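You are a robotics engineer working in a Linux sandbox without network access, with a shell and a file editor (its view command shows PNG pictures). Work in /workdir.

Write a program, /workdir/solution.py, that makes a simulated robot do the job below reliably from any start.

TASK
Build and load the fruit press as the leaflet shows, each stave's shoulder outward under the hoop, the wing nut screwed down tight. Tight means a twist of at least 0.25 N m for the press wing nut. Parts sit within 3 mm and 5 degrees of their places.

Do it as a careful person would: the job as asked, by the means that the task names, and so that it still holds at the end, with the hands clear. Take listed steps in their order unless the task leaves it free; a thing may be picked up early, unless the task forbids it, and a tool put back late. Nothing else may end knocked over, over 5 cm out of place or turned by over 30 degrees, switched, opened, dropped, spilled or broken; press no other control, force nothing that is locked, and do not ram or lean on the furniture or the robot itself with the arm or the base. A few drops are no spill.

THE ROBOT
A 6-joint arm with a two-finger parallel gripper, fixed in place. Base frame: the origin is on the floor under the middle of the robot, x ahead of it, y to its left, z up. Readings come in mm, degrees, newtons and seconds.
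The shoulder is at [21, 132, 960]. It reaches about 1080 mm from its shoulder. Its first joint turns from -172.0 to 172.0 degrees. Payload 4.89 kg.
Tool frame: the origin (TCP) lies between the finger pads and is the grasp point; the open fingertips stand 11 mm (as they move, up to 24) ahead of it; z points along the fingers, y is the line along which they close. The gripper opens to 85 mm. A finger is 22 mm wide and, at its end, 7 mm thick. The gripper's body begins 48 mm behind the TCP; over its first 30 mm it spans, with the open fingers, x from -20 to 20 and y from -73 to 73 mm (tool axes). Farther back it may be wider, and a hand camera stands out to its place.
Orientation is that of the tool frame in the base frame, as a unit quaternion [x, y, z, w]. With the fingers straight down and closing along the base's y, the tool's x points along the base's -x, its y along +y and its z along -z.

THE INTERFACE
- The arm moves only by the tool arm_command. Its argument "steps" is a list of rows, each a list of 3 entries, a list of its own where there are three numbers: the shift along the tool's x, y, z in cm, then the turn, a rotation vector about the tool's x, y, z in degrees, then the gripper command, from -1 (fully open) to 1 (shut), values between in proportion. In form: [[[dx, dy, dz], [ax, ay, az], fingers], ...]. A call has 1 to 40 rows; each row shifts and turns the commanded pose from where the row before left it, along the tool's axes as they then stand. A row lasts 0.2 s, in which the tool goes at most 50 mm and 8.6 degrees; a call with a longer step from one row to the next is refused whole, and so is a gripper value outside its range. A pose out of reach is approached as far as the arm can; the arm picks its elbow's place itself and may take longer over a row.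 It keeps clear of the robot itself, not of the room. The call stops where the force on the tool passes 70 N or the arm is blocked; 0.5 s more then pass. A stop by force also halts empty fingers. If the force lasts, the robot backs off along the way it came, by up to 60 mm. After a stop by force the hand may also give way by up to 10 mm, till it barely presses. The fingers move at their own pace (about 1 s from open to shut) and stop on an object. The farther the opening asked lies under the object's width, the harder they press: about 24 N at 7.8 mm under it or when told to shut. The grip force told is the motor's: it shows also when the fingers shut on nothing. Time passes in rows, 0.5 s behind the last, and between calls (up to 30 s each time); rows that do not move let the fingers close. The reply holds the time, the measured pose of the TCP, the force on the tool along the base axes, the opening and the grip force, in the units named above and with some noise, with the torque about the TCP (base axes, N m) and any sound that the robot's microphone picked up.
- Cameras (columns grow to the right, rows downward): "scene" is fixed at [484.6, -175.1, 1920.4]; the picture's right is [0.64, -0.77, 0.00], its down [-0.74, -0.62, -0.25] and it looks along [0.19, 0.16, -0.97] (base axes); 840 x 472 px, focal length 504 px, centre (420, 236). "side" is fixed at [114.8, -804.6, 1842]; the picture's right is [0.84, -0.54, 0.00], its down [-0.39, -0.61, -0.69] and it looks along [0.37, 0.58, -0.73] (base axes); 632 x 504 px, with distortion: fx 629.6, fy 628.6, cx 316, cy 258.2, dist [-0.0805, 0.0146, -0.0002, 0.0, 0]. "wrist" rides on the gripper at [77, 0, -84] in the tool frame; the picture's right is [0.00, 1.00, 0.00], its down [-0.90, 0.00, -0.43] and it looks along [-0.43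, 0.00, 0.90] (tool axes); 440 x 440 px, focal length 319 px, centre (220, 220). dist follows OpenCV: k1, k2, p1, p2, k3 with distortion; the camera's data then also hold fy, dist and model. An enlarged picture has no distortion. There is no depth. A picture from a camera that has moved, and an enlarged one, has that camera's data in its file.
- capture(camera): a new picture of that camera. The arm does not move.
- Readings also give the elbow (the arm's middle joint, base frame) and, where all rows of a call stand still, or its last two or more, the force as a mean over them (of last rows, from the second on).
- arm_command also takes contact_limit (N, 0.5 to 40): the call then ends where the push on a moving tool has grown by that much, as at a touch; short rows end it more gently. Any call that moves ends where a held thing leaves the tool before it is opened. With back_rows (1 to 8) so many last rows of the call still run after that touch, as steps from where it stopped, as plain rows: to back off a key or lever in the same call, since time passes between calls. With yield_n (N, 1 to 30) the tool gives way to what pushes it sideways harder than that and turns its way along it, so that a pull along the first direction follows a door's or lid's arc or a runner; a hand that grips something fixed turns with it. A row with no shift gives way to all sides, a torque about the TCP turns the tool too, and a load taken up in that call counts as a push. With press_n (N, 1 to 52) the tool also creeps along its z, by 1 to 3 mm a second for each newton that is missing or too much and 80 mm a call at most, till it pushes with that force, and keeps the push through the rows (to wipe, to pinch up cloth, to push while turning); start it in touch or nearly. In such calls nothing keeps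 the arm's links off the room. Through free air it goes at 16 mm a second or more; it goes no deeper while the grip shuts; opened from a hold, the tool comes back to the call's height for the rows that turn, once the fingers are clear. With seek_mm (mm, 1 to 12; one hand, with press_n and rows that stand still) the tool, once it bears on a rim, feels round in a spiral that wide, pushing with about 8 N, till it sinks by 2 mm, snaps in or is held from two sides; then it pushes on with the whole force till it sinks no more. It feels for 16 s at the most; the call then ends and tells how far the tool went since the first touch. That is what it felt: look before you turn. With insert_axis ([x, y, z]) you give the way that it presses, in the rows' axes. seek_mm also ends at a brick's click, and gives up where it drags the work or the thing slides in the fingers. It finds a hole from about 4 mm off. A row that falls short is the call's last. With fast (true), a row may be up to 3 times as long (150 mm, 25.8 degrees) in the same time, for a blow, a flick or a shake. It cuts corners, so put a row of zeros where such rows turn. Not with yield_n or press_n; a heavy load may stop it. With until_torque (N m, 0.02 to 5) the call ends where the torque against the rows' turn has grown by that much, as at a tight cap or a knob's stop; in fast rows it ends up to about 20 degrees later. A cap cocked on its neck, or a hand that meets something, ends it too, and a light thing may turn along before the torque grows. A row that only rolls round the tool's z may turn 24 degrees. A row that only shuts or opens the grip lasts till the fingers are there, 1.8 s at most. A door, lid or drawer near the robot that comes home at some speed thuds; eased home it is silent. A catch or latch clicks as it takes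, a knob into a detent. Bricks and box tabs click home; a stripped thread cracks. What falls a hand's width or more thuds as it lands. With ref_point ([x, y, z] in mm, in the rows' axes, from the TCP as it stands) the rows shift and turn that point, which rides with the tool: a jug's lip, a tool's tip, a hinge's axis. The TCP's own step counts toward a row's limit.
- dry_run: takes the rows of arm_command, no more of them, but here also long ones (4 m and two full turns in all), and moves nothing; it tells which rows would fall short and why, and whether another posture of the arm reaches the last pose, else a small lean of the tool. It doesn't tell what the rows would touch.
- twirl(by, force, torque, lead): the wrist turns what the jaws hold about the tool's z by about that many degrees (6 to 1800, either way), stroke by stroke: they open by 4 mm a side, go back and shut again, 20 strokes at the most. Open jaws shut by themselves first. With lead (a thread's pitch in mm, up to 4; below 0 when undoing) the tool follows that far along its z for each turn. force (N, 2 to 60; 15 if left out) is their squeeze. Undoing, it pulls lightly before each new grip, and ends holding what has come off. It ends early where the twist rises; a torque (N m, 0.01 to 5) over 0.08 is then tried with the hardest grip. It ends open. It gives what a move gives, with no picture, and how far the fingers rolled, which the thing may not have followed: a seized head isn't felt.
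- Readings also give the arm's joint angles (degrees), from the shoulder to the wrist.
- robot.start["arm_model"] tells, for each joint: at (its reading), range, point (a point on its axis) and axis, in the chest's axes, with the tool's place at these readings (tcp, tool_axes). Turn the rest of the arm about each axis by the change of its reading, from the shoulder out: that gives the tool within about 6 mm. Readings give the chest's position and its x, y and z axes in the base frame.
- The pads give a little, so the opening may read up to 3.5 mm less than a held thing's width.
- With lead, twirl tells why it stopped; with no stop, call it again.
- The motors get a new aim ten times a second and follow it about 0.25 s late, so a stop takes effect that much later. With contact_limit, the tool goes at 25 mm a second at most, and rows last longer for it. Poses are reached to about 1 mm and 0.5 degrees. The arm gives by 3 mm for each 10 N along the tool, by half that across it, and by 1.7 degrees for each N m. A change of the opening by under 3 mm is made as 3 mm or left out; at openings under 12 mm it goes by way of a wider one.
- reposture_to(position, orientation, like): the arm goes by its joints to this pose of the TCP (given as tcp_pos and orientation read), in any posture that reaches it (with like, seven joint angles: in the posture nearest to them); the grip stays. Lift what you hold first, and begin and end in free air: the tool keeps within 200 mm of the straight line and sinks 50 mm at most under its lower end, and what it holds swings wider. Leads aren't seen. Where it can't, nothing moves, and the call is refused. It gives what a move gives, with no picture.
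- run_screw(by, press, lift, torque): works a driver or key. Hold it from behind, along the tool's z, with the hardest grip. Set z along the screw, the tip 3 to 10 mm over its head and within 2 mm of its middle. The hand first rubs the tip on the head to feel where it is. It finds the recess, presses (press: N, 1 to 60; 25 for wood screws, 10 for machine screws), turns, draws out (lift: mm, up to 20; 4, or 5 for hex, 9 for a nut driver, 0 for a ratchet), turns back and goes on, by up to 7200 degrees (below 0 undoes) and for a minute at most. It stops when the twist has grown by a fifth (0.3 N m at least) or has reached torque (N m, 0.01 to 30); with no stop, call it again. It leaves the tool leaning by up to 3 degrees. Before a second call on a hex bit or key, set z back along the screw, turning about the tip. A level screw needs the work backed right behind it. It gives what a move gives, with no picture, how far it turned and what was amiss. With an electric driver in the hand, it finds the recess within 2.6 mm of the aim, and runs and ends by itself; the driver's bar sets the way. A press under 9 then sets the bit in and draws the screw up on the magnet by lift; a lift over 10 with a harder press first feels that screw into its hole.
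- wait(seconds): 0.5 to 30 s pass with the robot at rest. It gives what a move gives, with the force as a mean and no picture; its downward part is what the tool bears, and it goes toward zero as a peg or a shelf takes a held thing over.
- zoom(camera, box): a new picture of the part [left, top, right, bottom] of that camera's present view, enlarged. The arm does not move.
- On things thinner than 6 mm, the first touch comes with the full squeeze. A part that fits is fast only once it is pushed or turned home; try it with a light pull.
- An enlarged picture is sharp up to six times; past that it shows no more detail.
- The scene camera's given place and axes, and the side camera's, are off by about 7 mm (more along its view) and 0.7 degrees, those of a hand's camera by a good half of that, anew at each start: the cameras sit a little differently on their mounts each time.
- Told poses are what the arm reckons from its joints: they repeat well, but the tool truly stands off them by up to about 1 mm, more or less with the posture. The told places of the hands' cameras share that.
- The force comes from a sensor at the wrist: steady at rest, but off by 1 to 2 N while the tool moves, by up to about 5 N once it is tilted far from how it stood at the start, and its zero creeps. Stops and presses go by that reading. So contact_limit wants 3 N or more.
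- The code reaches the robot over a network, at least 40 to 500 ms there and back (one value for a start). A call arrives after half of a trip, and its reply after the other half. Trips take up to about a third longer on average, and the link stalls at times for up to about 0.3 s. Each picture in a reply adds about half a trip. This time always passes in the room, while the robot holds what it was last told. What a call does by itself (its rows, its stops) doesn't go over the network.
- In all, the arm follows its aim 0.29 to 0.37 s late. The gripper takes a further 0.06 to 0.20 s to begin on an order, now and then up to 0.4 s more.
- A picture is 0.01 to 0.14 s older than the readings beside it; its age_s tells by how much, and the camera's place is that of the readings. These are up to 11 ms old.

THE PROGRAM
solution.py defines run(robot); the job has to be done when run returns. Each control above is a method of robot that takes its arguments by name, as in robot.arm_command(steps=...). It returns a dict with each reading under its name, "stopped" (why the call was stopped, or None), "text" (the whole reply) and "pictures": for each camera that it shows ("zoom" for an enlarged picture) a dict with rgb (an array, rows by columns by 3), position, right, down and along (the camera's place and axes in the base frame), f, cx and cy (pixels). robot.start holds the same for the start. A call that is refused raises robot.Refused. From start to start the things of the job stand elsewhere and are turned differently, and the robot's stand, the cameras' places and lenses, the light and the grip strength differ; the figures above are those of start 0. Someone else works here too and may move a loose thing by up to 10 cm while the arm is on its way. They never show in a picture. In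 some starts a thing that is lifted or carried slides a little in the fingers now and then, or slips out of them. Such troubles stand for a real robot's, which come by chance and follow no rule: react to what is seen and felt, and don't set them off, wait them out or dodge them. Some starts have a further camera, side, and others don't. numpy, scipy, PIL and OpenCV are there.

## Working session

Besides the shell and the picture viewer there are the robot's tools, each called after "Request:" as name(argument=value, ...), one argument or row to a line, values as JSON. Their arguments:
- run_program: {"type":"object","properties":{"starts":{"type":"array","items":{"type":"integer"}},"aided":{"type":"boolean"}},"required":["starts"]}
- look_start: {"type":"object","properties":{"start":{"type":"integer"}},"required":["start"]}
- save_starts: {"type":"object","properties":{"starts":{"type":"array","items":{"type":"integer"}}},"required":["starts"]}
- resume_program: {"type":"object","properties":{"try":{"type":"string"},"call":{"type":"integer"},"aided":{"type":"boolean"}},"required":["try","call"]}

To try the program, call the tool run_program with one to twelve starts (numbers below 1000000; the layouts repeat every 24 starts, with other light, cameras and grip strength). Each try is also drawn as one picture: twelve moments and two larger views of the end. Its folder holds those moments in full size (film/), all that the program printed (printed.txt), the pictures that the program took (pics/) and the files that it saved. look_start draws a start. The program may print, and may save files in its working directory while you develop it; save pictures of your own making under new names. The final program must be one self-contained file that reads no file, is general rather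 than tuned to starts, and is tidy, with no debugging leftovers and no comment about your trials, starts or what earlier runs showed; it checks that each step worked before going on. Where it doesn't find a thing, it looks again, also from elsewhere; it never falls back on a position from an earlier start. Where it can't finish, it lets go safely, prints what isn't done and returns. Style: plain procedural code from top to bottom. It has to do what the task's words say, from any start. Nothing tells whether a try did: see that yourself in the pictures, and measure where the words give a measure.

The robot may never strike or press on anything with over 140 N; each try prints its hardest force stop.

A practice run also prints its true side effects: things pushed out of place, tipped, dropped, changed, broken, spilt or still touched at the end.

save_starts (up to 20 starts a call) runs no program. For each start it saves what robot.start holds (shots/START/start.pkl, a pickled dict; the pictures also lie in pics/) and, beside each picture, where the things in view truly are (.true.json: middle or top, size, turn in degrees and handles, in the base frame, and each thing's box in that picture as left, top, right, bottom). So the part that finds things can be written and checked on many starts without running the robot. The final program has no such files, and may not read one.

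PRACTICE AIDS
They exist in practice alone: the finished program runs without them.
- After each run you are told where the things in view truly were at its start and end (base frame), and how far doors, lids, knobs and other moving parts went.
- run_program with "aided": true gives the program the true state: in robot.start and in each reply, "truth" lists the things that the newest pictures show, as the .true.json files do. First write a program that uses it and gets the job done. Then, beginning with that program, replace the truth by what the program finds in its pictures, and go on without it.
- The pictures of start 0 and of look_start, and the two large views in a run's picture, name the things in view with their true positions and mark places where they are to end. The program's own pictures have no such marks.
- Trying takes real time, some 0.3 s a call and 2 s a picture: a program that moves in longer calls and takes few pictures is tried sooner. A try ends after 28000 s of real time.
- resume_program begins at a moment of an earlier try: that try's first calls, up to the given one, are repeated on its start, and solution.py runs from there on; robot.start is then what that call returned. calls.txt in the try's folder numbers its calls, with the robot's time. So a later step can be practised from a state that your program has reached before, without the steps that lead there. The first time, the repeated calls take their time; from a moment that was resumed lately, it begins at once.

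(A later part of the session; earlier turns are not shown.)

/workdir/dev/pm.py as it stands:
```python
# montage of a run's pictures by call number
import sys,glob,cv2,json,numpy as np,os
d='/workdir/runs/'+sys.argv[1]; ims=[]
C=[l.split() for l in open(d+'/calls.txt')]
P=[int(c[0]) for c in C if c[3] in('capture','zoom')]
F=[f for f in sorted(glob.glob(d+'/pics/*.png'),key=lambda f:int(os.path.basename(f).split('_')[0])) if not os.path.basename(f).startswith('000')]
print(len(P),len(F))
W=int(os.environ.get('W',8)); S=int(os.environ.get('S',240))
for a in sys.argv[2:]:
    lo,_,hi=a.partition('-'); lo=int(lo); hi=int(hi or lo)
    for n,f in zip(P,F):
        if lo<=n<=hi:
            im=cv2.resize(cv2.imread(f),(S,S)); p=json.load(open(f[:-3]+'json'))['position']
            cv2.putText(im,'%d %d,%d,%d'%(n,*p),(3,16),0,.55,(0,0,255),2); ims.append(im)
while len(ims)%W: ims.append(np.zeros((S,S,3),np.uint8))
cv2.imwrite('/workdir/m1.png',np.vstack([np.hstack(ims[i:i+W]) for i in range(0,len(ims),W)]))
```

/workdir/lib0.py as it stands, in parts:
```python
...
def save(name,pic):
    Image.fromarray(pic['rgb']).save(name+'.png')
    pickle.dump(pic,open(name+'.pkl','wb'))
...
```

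View /workdir/m_ends.png

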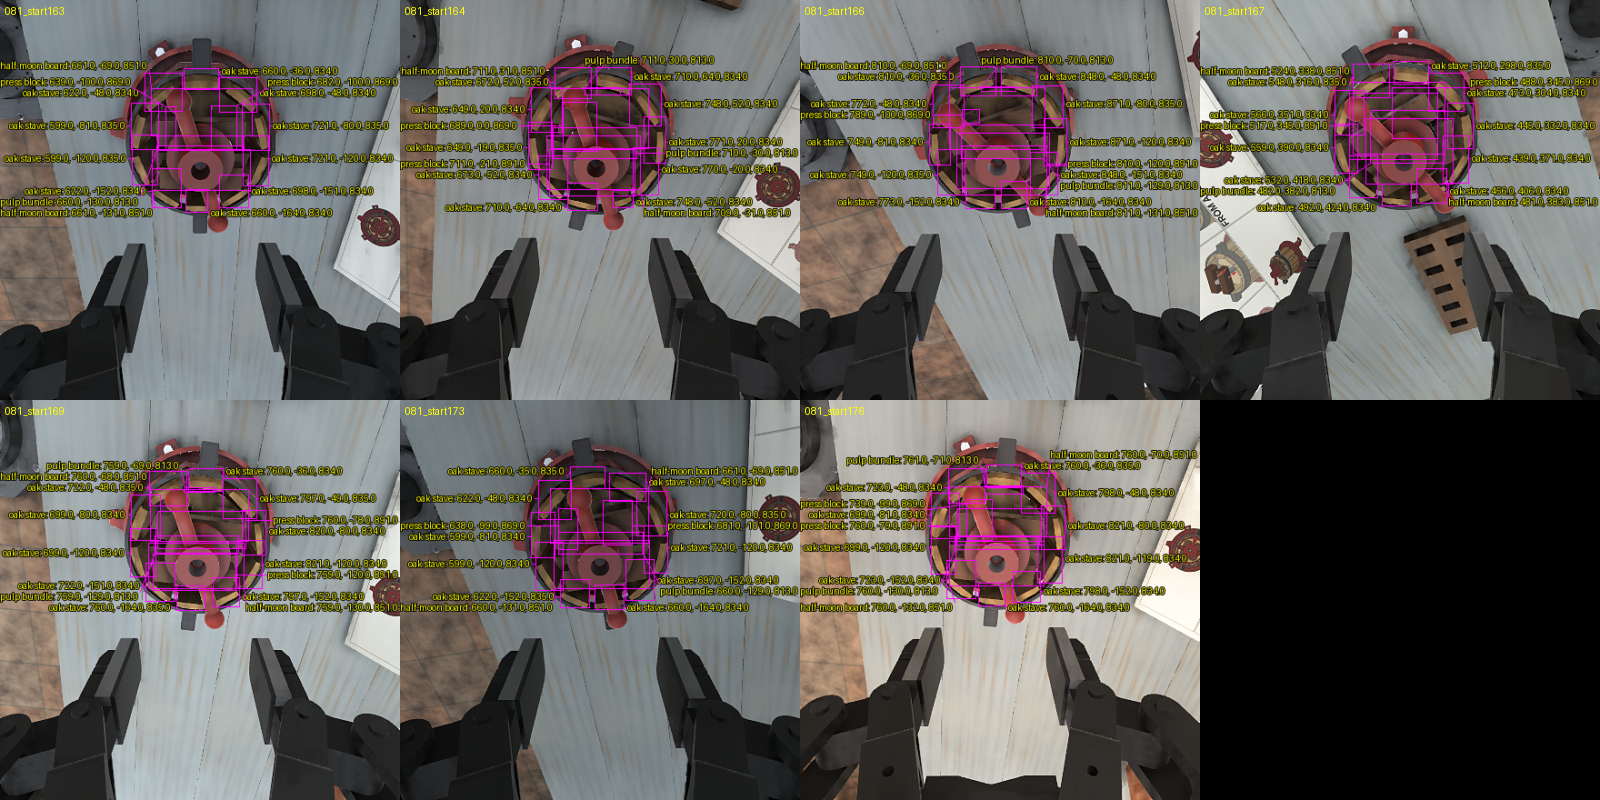

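View /workdir/m_144.png

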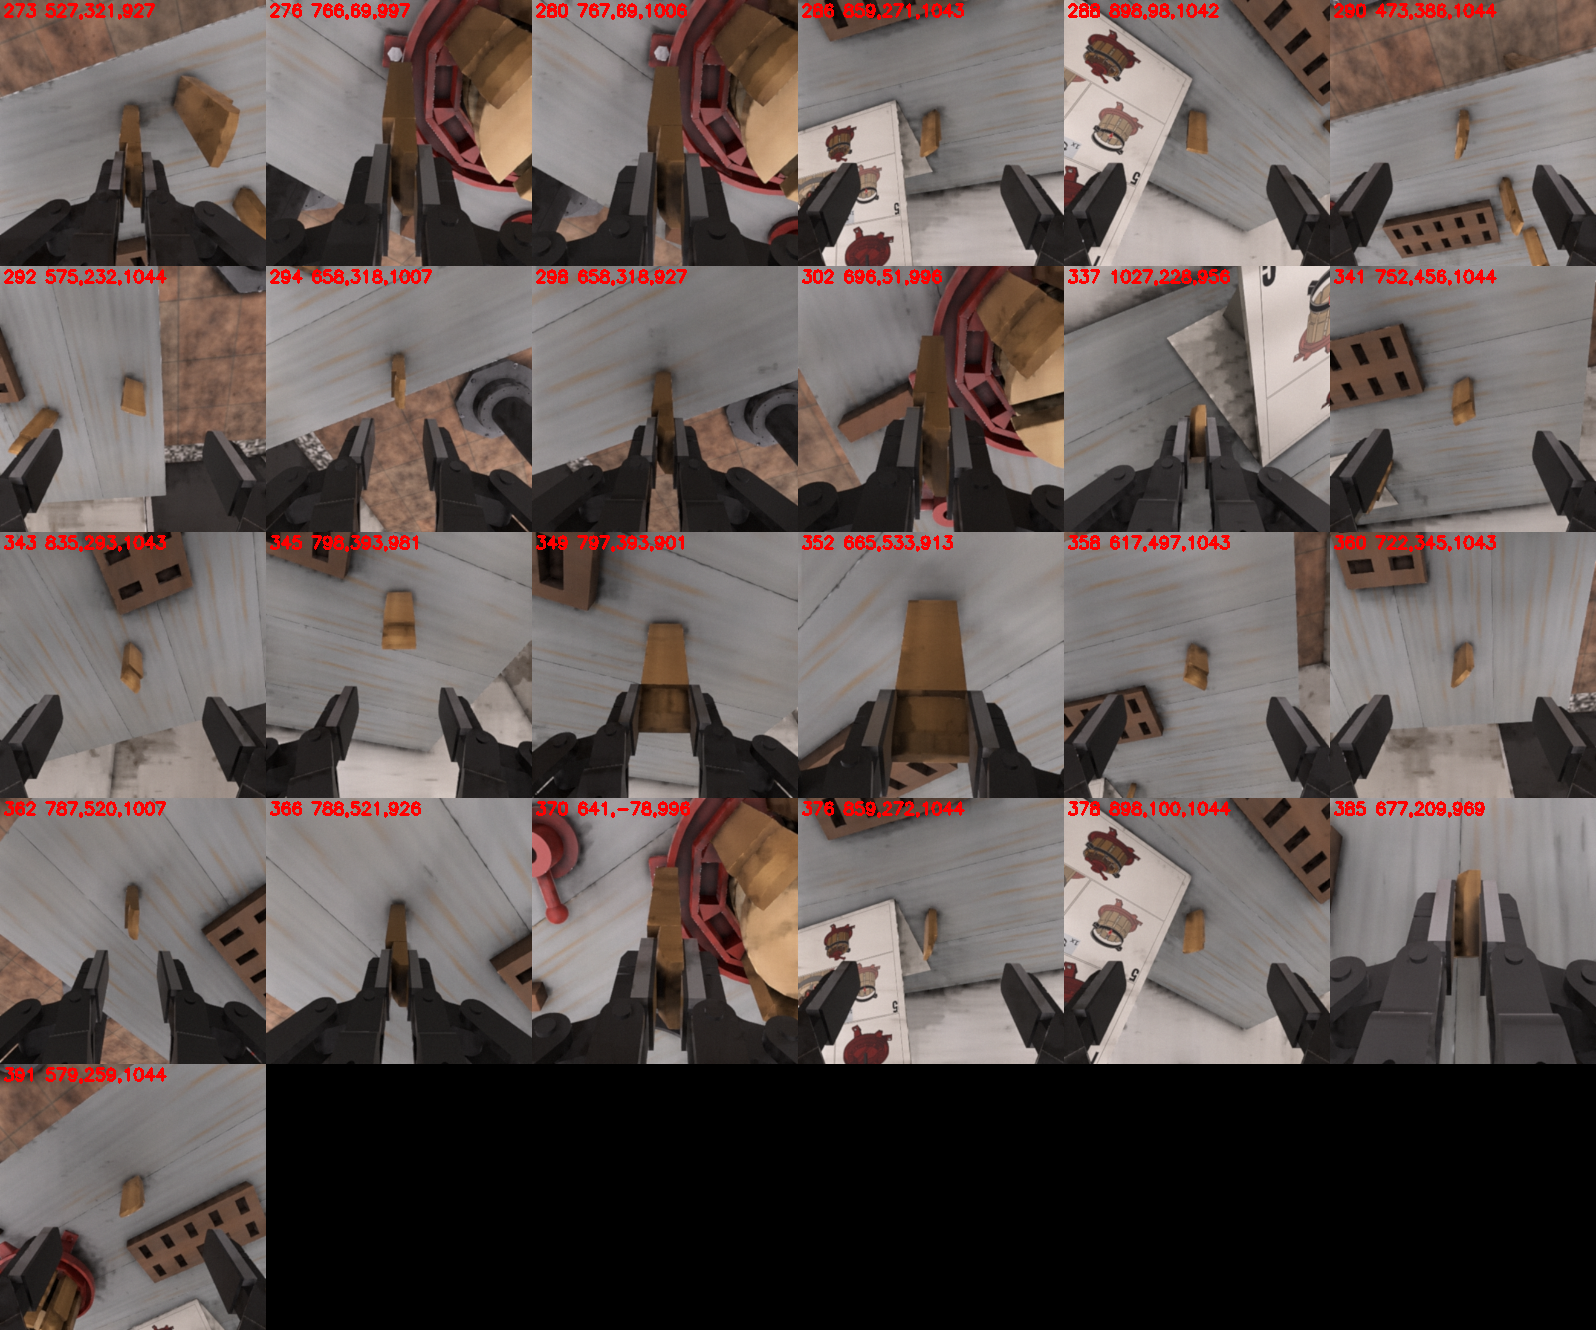

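View /workdir/m_156.png

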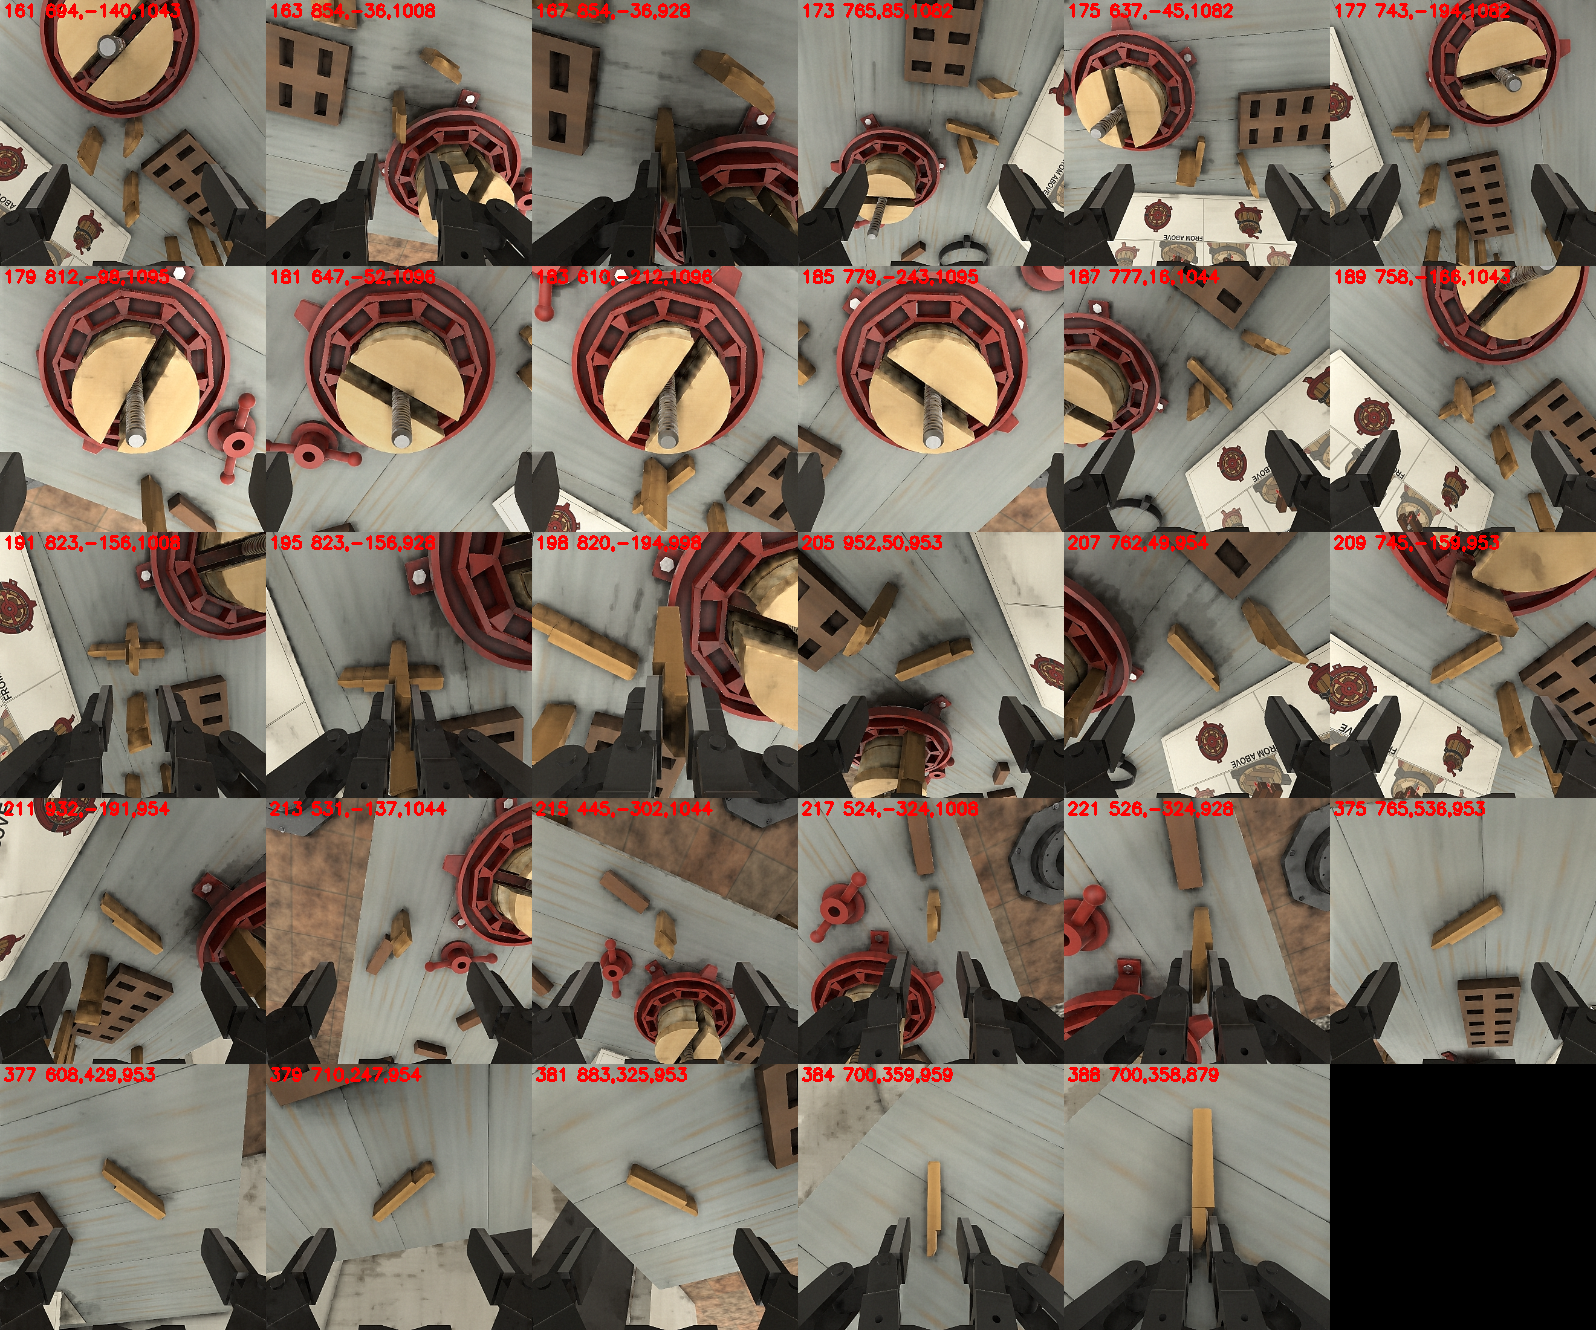

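```bash
cd /workdir; S=320 W=5 python dev/pm.py 081_start173 111-156 232-278; cp m1.png m_173.png; S=200 W=8 python dev/pm.py 081_start166 138-160 268-284 383-445 650-760; cp m1.png m_166.png
```

```text
230 230
283 283
```

View /workdir/m_173.png

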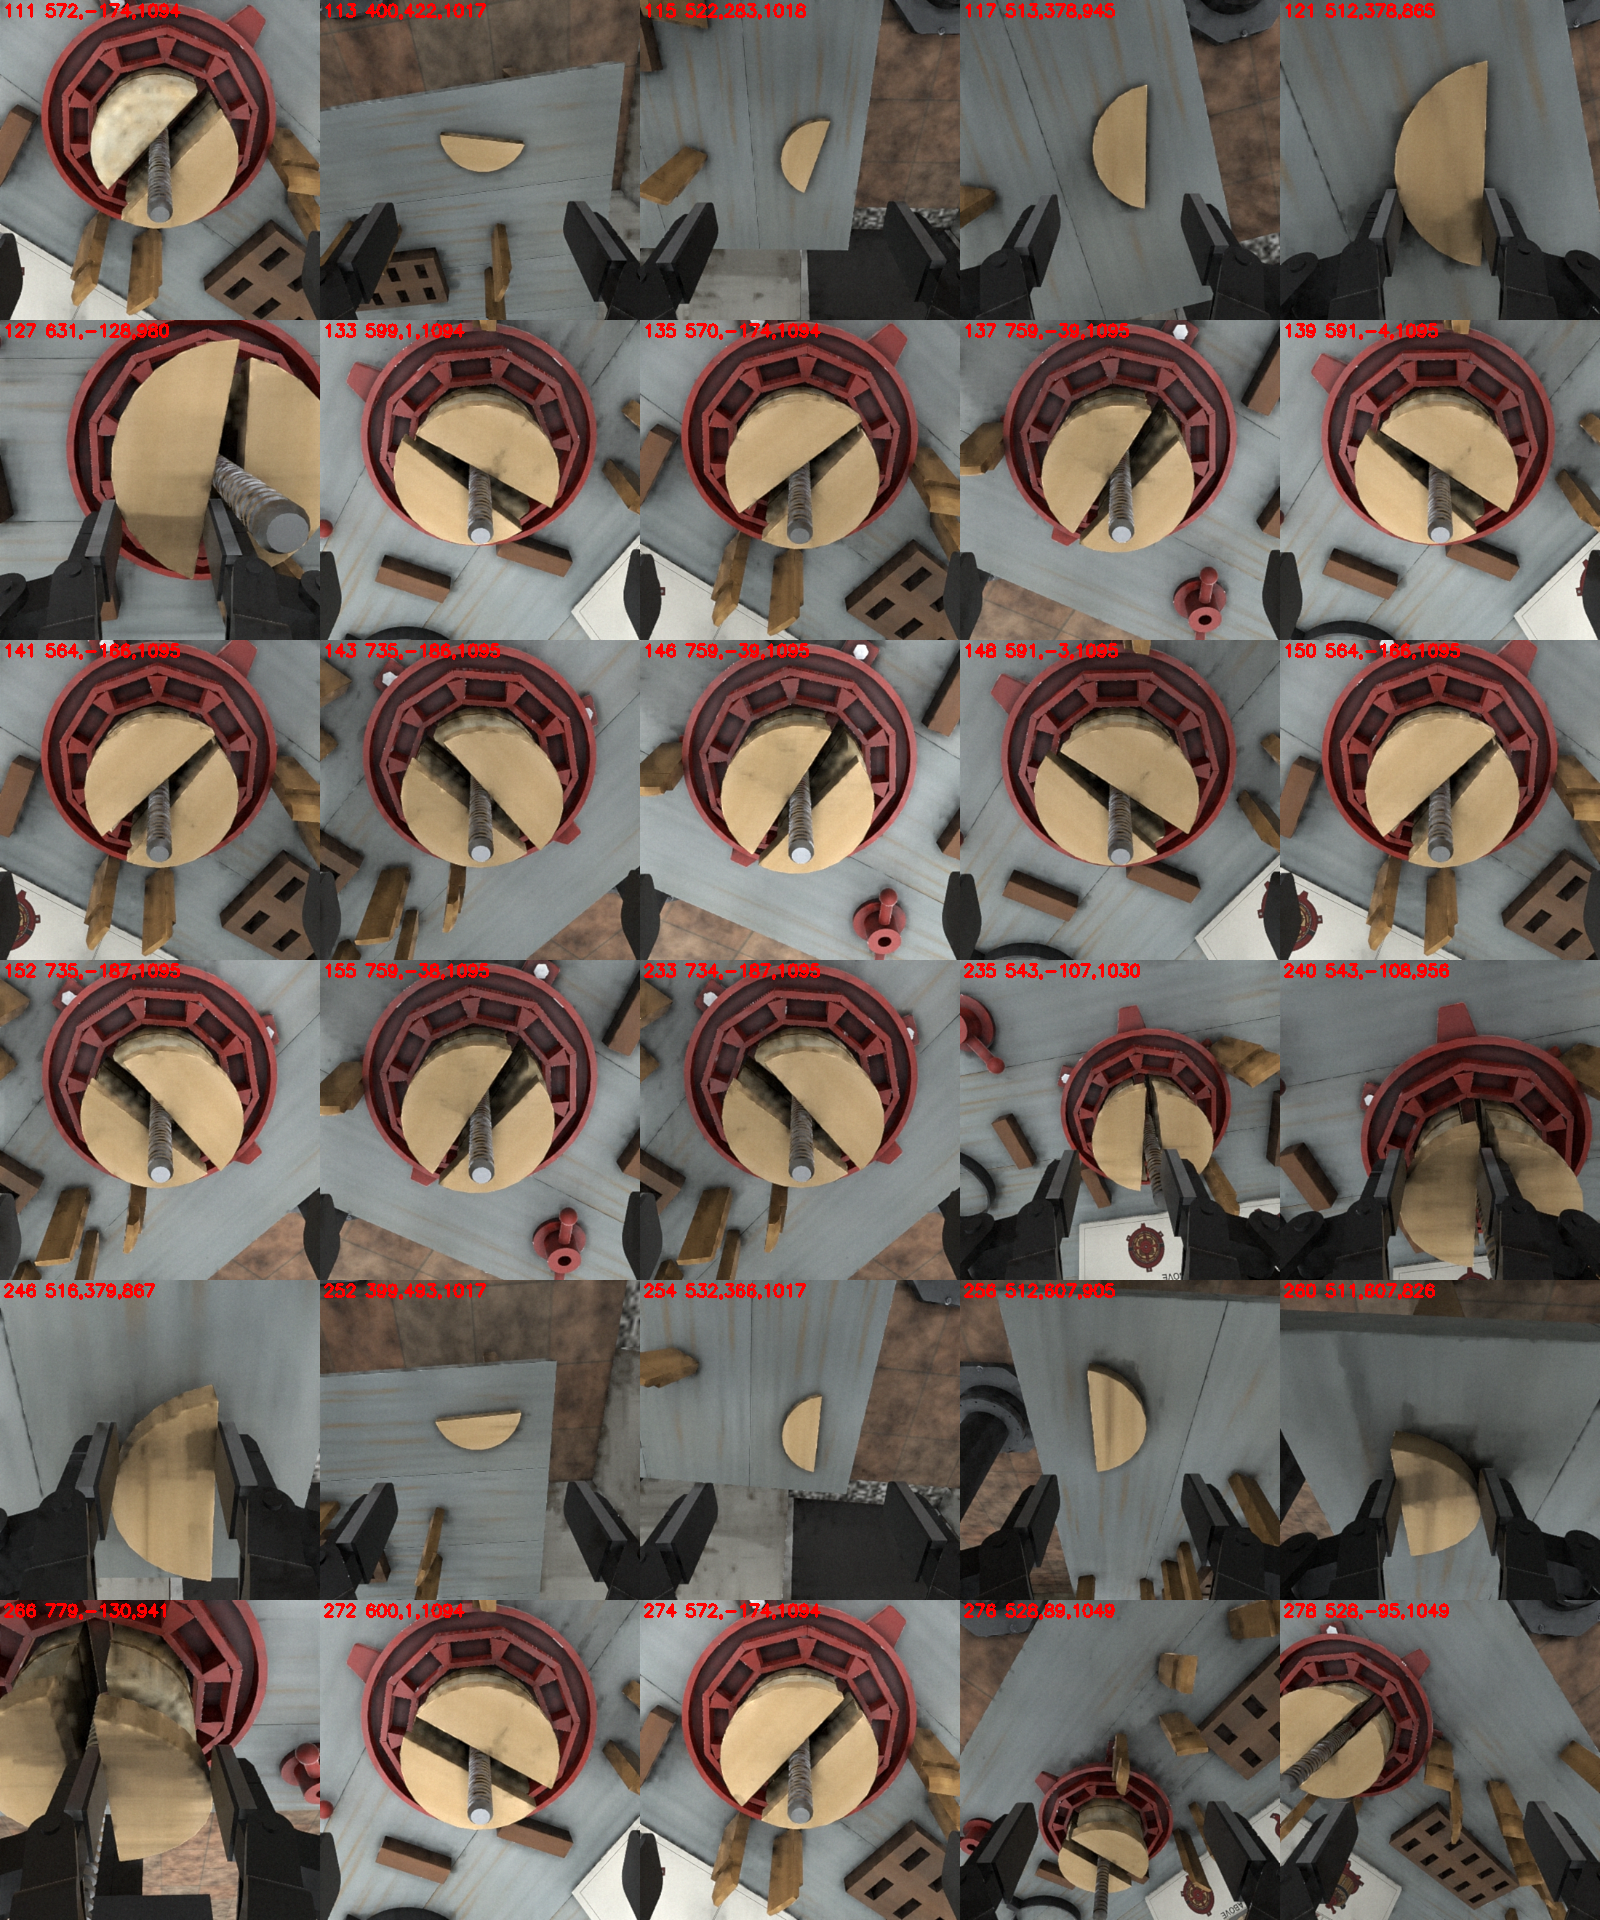

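View /workdir/m_166.png

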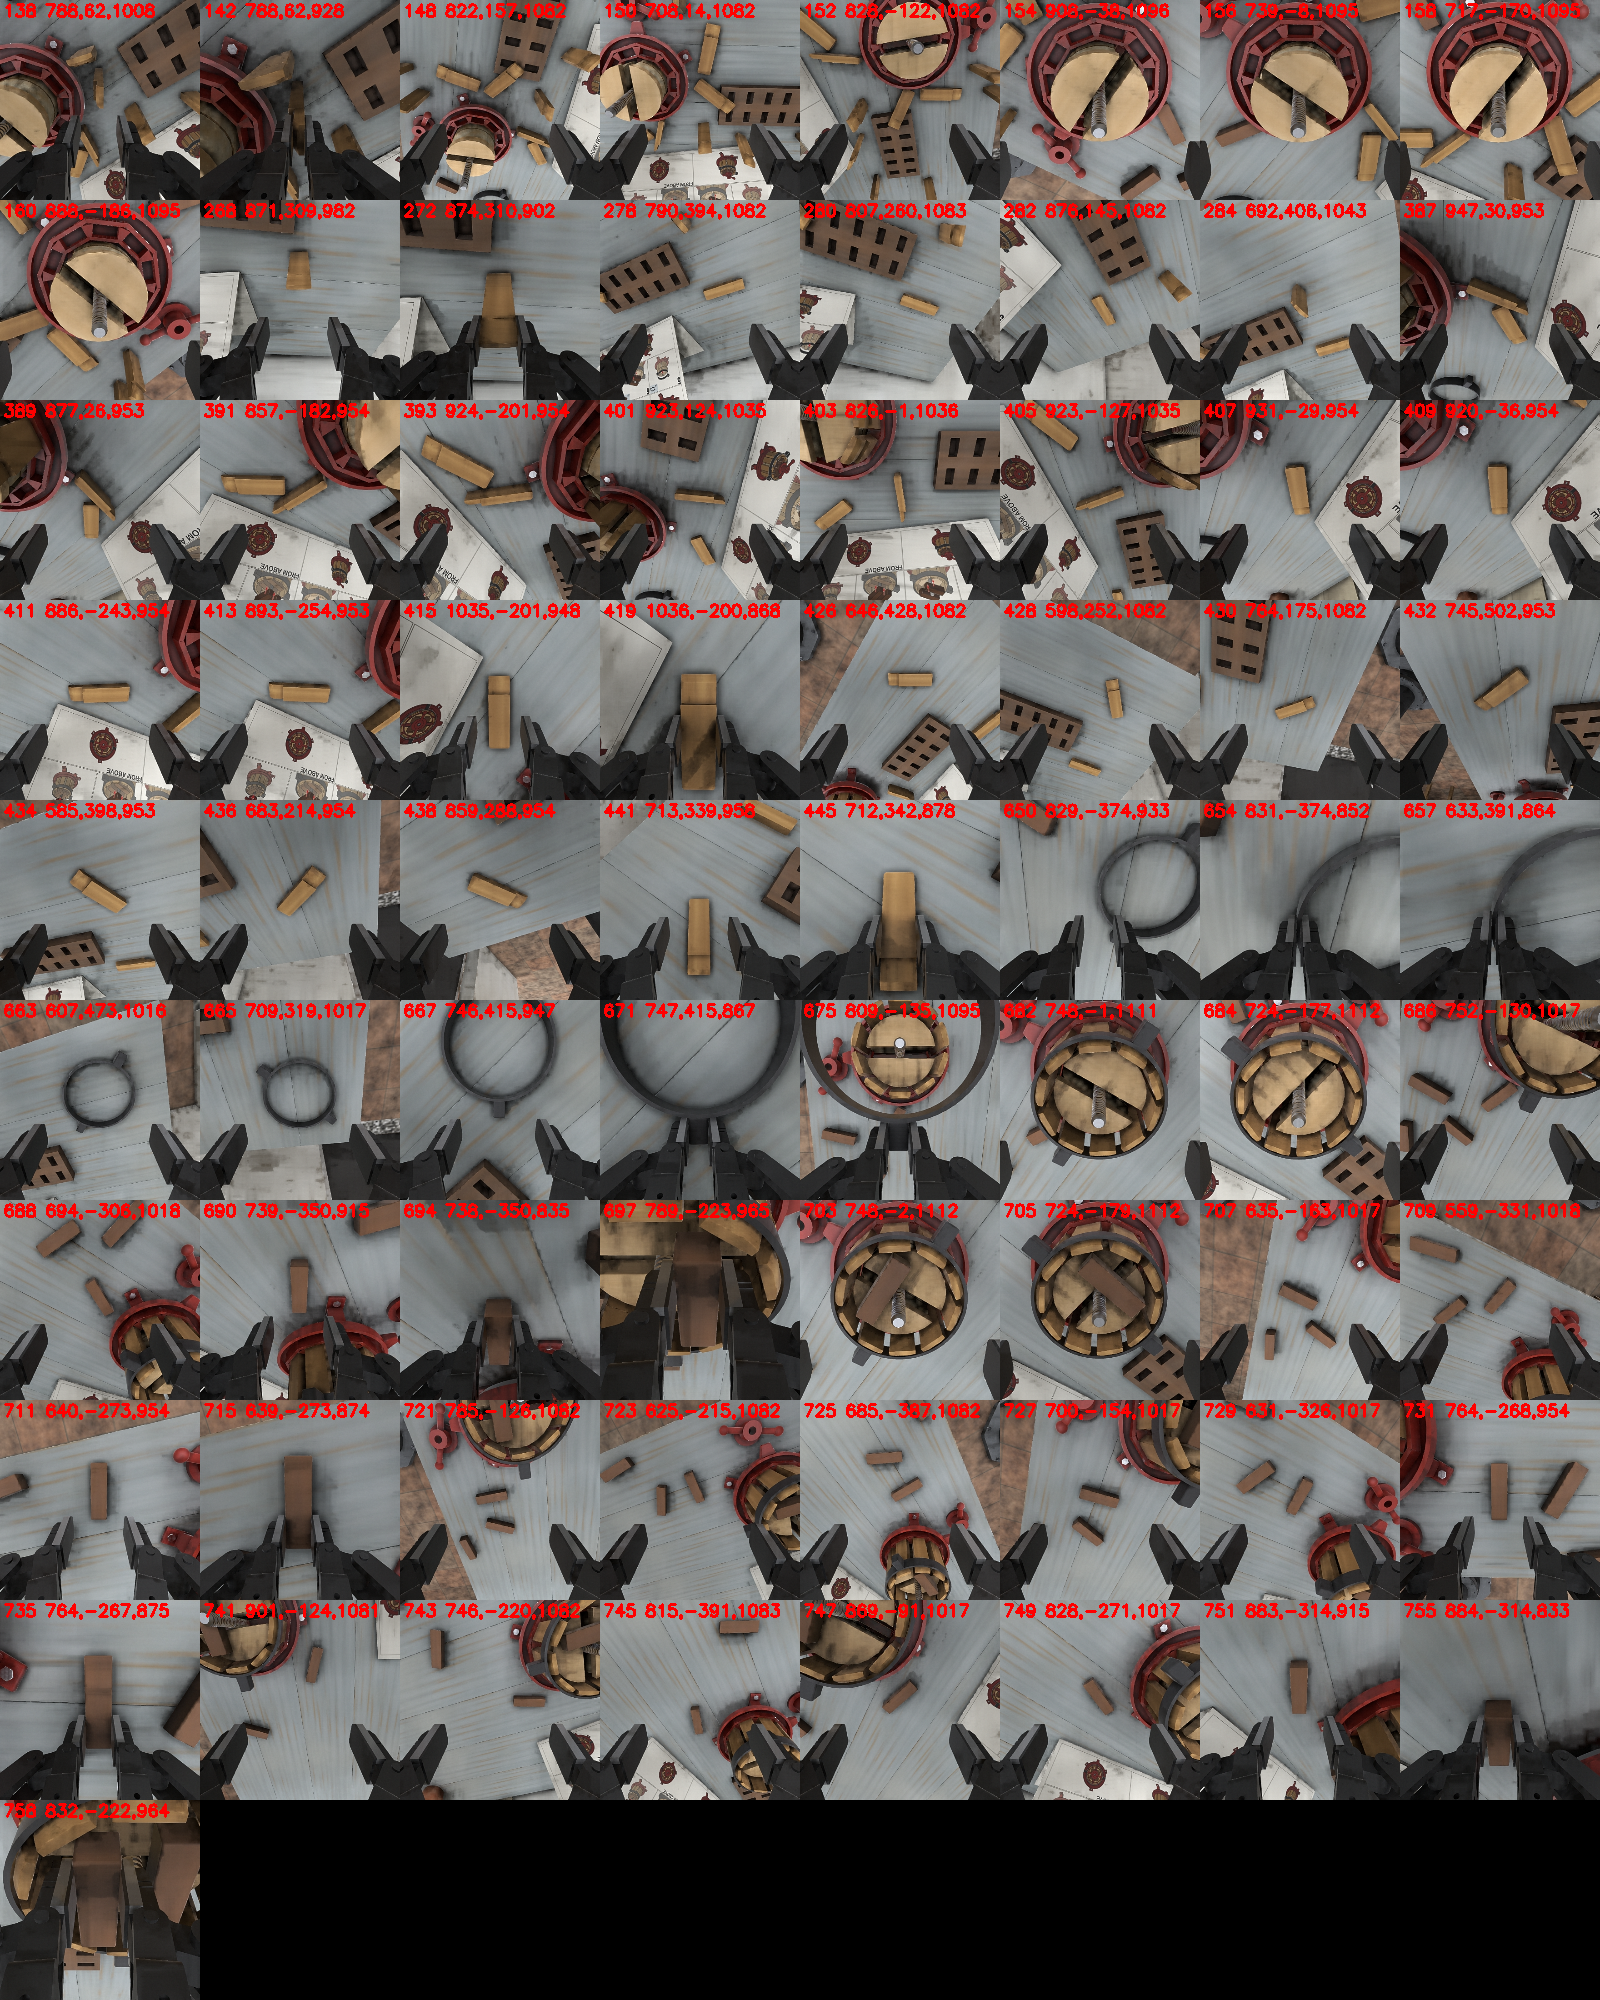

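```bash
cd /workdir; sed -n 1,80p dev/mock.py; cat dev/tail.py | head -90; sed -n 505,545p solution.py >/dev/null; grep -n "def in_press" -A8 solution.py; grep -n "def points_of" -A6 solution.py; grep -n "def stands" -A6 solution.py
```

```text
# planning-only dry test on saved layouts
from load import *
exec(source()); G=globals()
S={}
def move(job,path,step=45.0,turn=8.0,**o):
    stops=[job['aim']]
    for g in path:
        a=stops[-1]; n=int(np.ceil(max(norm(g[:3,3]-a[:3,3])/step,norm(turn_between(a,g))/turn,1)))
        stops+=[blend(a,g,(k+1)/n) for k in range(n)]
    S['rows']+=len(stops)
    pts=obstacles(job,*S.get('ign',[])); w=job['width'] if job['held'] else job['opening']
    for a,b in zip(stops,stops[1:]):
        if not reachable(job['arm'],b,0): S['warn'].append('unreach %s %s'%(S['ph'],b[:3,3].round()))
        if abs(posture(job['arm'],a)['roll']-posture(job['arm'],b)['roll'])>60: S['warn'].append('rolljump %s'%S['ph'])
        for f in (blend(a,b,.5),b):
            c=clearance(job,f,w,around(pts,f[:3,3],450),job['held']); S['gap'][S['ph']]=min(S['gap'].get(S['ph'],99),c)
            if c<0.3 and S['ph']=='carry': S['warn'].append((job['held']['kind'],round(c,1),len(stops),[i for i,x in enumerate(stops) if x is b][0],(a[:3,3]-job['press'][:3,3]).round(),(b[:3,3]-job['press'][:3,3]).round(),round(norm(turn_between(a,b)))))
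            if job['held'] and S['ph']=='carry':
                S['hs'].append(apply(f@inverse(job['held']['grip']),SHAPES[job['held']['kind']]['corners'])[:,2].min()-job['table'])
    job['aim']=job['tool']=stops[-1]; return True
def set_grip(job,o): job['opening']=o; job['width']=o or S['w']
def study(job,t):
    S['ph']='look'
    for side in (-50,50): look_from(job,middle_of(t),side,280)
    return True
def take(job,thing,plan):
    tool=plan['tool']; job['opening']=plan['opening']; S['ph']='go'
    travel(job,column(job,tool,[80])[0]); job['width']=plan['opening']; S['ph']='down'; S['ign']=[thing]
    move(job,column(job,tool,(55,35))+[tool],step=20); S['w']=plan['width']; set_grip(job,0); S['ign']=[]
    job['held']=dict(plan,moves=thing.get('moves',0)+1); forget(job,thing)
    S['log'].append('%s%s'%(thing['kind'][:2],'' if 'place' in plan['goal'] else '*ASIDE*')); return True
_carry=carry
def carry(job,goal):
    S['ph']='carry'; S['hs']=[]; t=time.time(); n=S['rows']; S['tr']=0
    r=_carry(job,goal); h=np.array(S['hs']); S['log'][-1]+='(%d/%d r%d g%.0f%s)'%(np.median(h),h.max(),S['rows']-n,S['gap'].pop('carry'),' TRAVEL' if S['tr'] else ''); S['ph']='set'; return r
_travel=travel
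def travel(job,g): S['tr']=1; return _travel(job,g)
def measure_held(job,*a): return True
def lower(job,goal,entry): job['aim']=job['tool']=goal@job['held']['grip']; return True
_lg=let_go
def let_go(job):
    S['ph']='leave'; r=_lg(job); return r
def check_place(job,t):
    S['ph']='look'
    if t['kind']!='stave':
        for side in (-50,50): look_from(job,middle_of(t),side,270)
def check_press(job):
    S['ph']='look'
    for side in (-140,-45,45,140): look_from(job,apply(job['press'],70*UP),side,270)
    return True
def start_nut(job): return True
def screw_down(job):
    job['held']=None; return True
def survey(job,*a): S['log'].append('SURVEY')
st=pickle.load(open('/workdir/runs/015_start26/state_0144.pkl','rb'))
for s in [int(a) for a in sys.argv[1:]]:
    job=pickle.load(open('job%d.pkl'%s,'rb')); t0=time.time()
    job['things']=[t for t in job['things'] if t['pose'][2,2]>.99]
    job.update(arm=dict(st['arm'],front=0.),held=None,opening=85,width=85,press=job['base']@pose(42*UP)); job['aim']=job['tool']=tool_pose((600,0,1200))
    S.update(rows=0,warn=[],gap={},log=[])
    build(job); res=steps_to_do(job)
    print(s,res,'%.0fs'%(time.time()-t0),'rows',S['rows'],{k:round(float(v),1) for k,v in S['gap'].items()},S['warn'][:4],'\n   ',' '.join(S['log']),flush=True)


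# ======================= development wrapper =======================
import pickle as _pk, time as _time, copy as _copy
np.set_printoptions(suppress=True, precision=1, linewidth=200); import warnings; warnings.simplefilter("ignore", UserWarning)
_P = {'depth': 0}
class _Proxy:
    def __init__(s, robot): s._r = robot; s.start = robot.start; s.Refused = robot.Refused; s.n = 0; s.t = 0; s.truth = robot.start.get('truth'); s.log = open('calls.log', 'w')
    def __getattr__(s, name):
        def call(**kw):
            r = getattr(s._r, name)(**kw); s.n += 1; s.t = r.get('time_s') or s.t
            if 'truth' in r: s.truth = r['truth']
            known = ('text','truth','pictures','stopped','chest axes','chest position','elbow','joint angles','orientation','time_s','tcp_pos','ft_force','wrist_torque','grip_width','finger_force',"joints allow a turn about the tool's z of",'taken')
            a = {k: (len(v) if k == 'steps' else v) for k, v in kw.items()}
            st = (r.get('stopped') or '').replace('the force on the tool changed by as much as was asked', 'TOUCH').replace("; the commanded pose now lies on the row's line, as far along as the tool got", '')
            ex = {k: v for k, v in r.items() if k not in known and k != 'mean force' and 'times; it has' not in k and not k.startswith('stopped in')} or ''
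            s.log.write('#%d %s %s t%s p%s F%s T%s w%s/%s %s %s\n' % (s.n, name[:4], a, r.get('time_s'), r.get('tcp_pos'), r.get('ft_force'), r.get('wrist_torque'), r.get('grip_width'), r.get('finger_force'), st, ex)); s.log.flush()
            if ex or (st and 'TOUCH' not in st and 'torque grew' not in st): _log('!!', st, ex, r.get('tcp_pos'), 'w', r.get('grip_width'))
            return r
        return call
def _log(*a):
    if 'p' in _P: _P['f'].write('#%d t%d ' % (_P['p'].n, _P['p'].t) + ' '.join(str(x) for x in a) + '\n'); _P['f'].flush()
def _e(T): return '%s%s' % (T[:3, 3], Rotation.from_matrix(T[:3, :3]).as_euler('ZYX', degrees=True))
def _t(t): return t and '%s %s s%.2f f%.2f v%.1f' % (t['kind'], _e(t['pose']), t.get('score', -1), t.get('fill', -1), t.get('sights', -1))
def _state(job): return _copy.deepcopy({k: v for k, v in job.items() if k != 'robot'})
def _wrap(name, after):
    f = globals().get(name)
    if not f: return
    def g(job, *a, **k):
        before = _copy.deepcopy(job['held']) if isinstance(job, dict) and 'held' in job else None
        n = len(job.get('things', [])); t0 = _time.process_time()
        r = f(job, *a, **k); _P['dt'] = _time.process_time() - t0; after(job, r, before, *a); return r
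    globals()[name] = g
def _view(job, v, b, *a):
    p = _P['p']; v['n'] = p.n
    _pk.dump({**{k: v[k] for k in ('told','camera','f','rgb','tool','width','centre','n')}, 'truth': p.truth, 'job': {k: x for k, x in _state(job).items() if k != 'bare' or 'bare' not in _P}}, open('v%04d.pkl' % p.n, 'wb'))
    if 'bare' in job: _P['bare'] = 1
_wrap('take_view', _view)
_wrap('calibrate', lambda job, r, b, base: _log('calibrate', r, _t(base), job['mount'], 'frame', round(heading(job['frame'][:3, 0]), 1)))
_wrap('survey', lambda job, r, b, *a: _log('survey %.0fs' % _P['dt'], 'short', short_of(job, SHAPES), ' '.join('%s%d' % (t['kind'][:2], 100 * t.get('score', 0)) for t in job['things'] if 'place' not in t)))
_wrap('inspect_press', lambda job, r, b: _log('inspect_press %.0fs' % _P['dt'], [v['n'] for v in r], [_t(dict(t, pose=inverse(job['press']) @ t['pose'])) for t in job['things'] if is_loose(t) and in_press(job, t)], 'short', short_of(job, SHAPES)))
_wrap('inspect', lambda job, r, b, place, *a: _log('inspect %.0fs' % _P['dt'], place[:2].round(), [v['n'] for v in r], ' '.join('%s%d' % (t['kind'][:2], 100 * t.get('score', 0)) for t in sorted(job['things'], key=lambda t: norm(middle_of(t) - place)) if is_loose(t) and norm(middle_of(t) - place) < 170), 'short', short_of(job, SHAPES)))
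def _plan(p): return 'grip %s w%.0f o%.0f c%.1f -> %s' % (_e(p['grip']), p['width'], p['opening'], p['total'], p['goal'].get('place', (0, _e(p['goal']['pose'])))[1])
_wrap('take', lambda job, r, b, t, p: _log('TAKE', r, _t(t), _plan(p), 'w', job['width']))
def _held(job, r, b, *a):
    d = b['grip'] @ inverse(job['held']['grip']); k = SHAPES[b['kind']]
    tr = [dict(t, centre=apply(job['frame'], t['centre'])) for t in _P['p'].truth or []]
    tr = [t for t in tr if norm(t['centre'] - apply(held_pose(job), k['middle'])) < 20]
    big = norm(d[:3, 3]) > 2 or norm(turn_between(np.eye(4), d)) > 2 
    _log('  held', b['kind'][:2], _e(d), 'w', job['width'], 'err', *(tr and (apply(inverse(held_pose(job)), tr[0]['centre']) - k['middle'], tr[0]['tilt'], round(np.degrees(np.arccos(min(1, held_pose(job)[2, 2]))))) or ()), 'SLID' if big else '')
_wrap('measure_held', _held)
_wrap('borne_out', lambda job, r, b, t, *a: _log('  borne', r, _t(_P['fits'][-1])[:2], '%.2f f%.2f v%.2f' % tuple(_P['fits'][-1][k] for k in ('score', 'fill', 'sights')), 'held' if job['held'] else 'grip' if job['opening'] == 0 else 'pre'))
_so = slide_out
def slide_out(job):
    a = job['aim']; _so(job)
    if a is not job['aim']: _log('  SLIDE_OUT', (job['aim'] - a)[:3, 3])
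_wrap('lower', lambda job, r, b, goal, *a: _log('  lower', r, job['held'] and (inverse(goal) @ held_pose(job))[:3, 3]))
_wrap('carry', lambda job, r, b, *a: _log('  carry', r, '%.1fs' % _P['dt'], job['tool'][:3, 3].round()))
_wrap('make_way', lambda job, r, b, *a: _log('make_way %.0fs' % _P['dt'], _t(r[0]), bool(r[1])))
_wrap('work_on', lambda job, r, b, step, t: step not in steps_to_do(job) and (_log('STEP', step, True), _pk.dump(_state(job), open('state_%04d.pkl' % _P['p'].n, 'wb'))))
_bf = best_fit
def best_fit(*a):
    r = _bf(*a); _P['fits'] = (_P.get('fits', []) + [r])[-2:]; return r
def _chk(job, r, b, t, v, fresh):
    f = max([x for x in _P['fits'] if x['kind'] == t['kind']], key=score_of); _P['fits'] = []
    if fresh or f['sights'] >= 1: _log('  CHECK' if fresh or 'place' not in t else '  old', 'place' in t, _t(dict(f, pose=inverse(t['goal']) @ f['pose'])), '' if fresh else 'OLD')
_pv = press_views
def press_views(*a):
    _P['fits'] = []; return _pv(*a)
_wrap('in_place', _chk)
_wrap('tighten', lambda job, r, b: _log('  tighten', r, job['tool'][2, 3].round(1), job['twist']))
_wrap('stroke', lambda job, r, b: _P['f'].write('[%.1f %.2f]' % (job['tool'][2, 3], job['twist'])))
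for _n in ('start_nut', 'screw_down', 'look_for_fallen', 'check_press', 'put_aside', 'drag', 'let_tip', 'push_in'):
    _wrap(_n, lambda job, r, b, *a, _n=_n: _log(' ', _n, r if not isinstance(r, dict) else _t(r), *[_t(x) for x in a if isinstance(x, dict) and 'kind' in x and 'pose' in x]))
_run = run
def run(robot):
    _P['f'] = open('log.txt', 'w'); _P['p'] = _Proxy(robot)
    try: (globals().get('_test') or _run)(_P['p'])
    finally: _log('END cpu %.0f' % _time.process_time())
690:def in_press(job, thing):
691-    return over_press(job, middle_of(thing))
692-
693-
694-def on_spindle(job, thing):
695-    return stands(thing) and norm(middle_of(thing)[:2] - job["press"][:2, 3]) < 4
696-
697-
698-def rest_height(job, name, feet):
496:def points_of(thing):
497-    return apply(thing["pose"], SHAPES[thing["kind"]]["surface"])
498-
499-
500-def pieces_of(thing):
501-    return [apply(thing["pose"], piece) for piece in SHAPES[thing["kind"]]["pieces"]]
502-
504:def stands(thing):
505-    return thing["pose"][2, 2] > 0.99
506-
507-
508-def score_of(thing):
509-    return thing["score"]
510-
```

```bash
cd /workdir; python - <<'EOF'
from PIL import Image
a=[Image.open('runs/%s/pics/000_scene.png'%r).convert('RGB') for r in ('081_start166','081_start163')]
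m=Image.new('RGB',(840*2,472))
for i,im in enumerate(a): m.paste(im,(840*i,0))
m.save('m2.png')
EOF
sed -n 118,136p runs/081_start173/calls.txt | cut -c1-200
```

```text
118 304.6 s arm_command
119 307.3 s arm_command
120 309.8 s arm_command
121 310.2 s capture
122 321.2 s arm_command
123 330.1 s arm_command
124 339.1 s arm_command
125 343.8 s arm_command
126 350.4 s arm_command
127 350.7 s zoom
128 352.3 s arm_command
129 354.7 s arm_command
130 356.4 s arm_command
131 358.9 s arm_command
132 362.7 s arm_command
133 363.0 s zoom
134 367.6 s arm_command
135 367.9 s zoom
136 375.4 s arm_command
```

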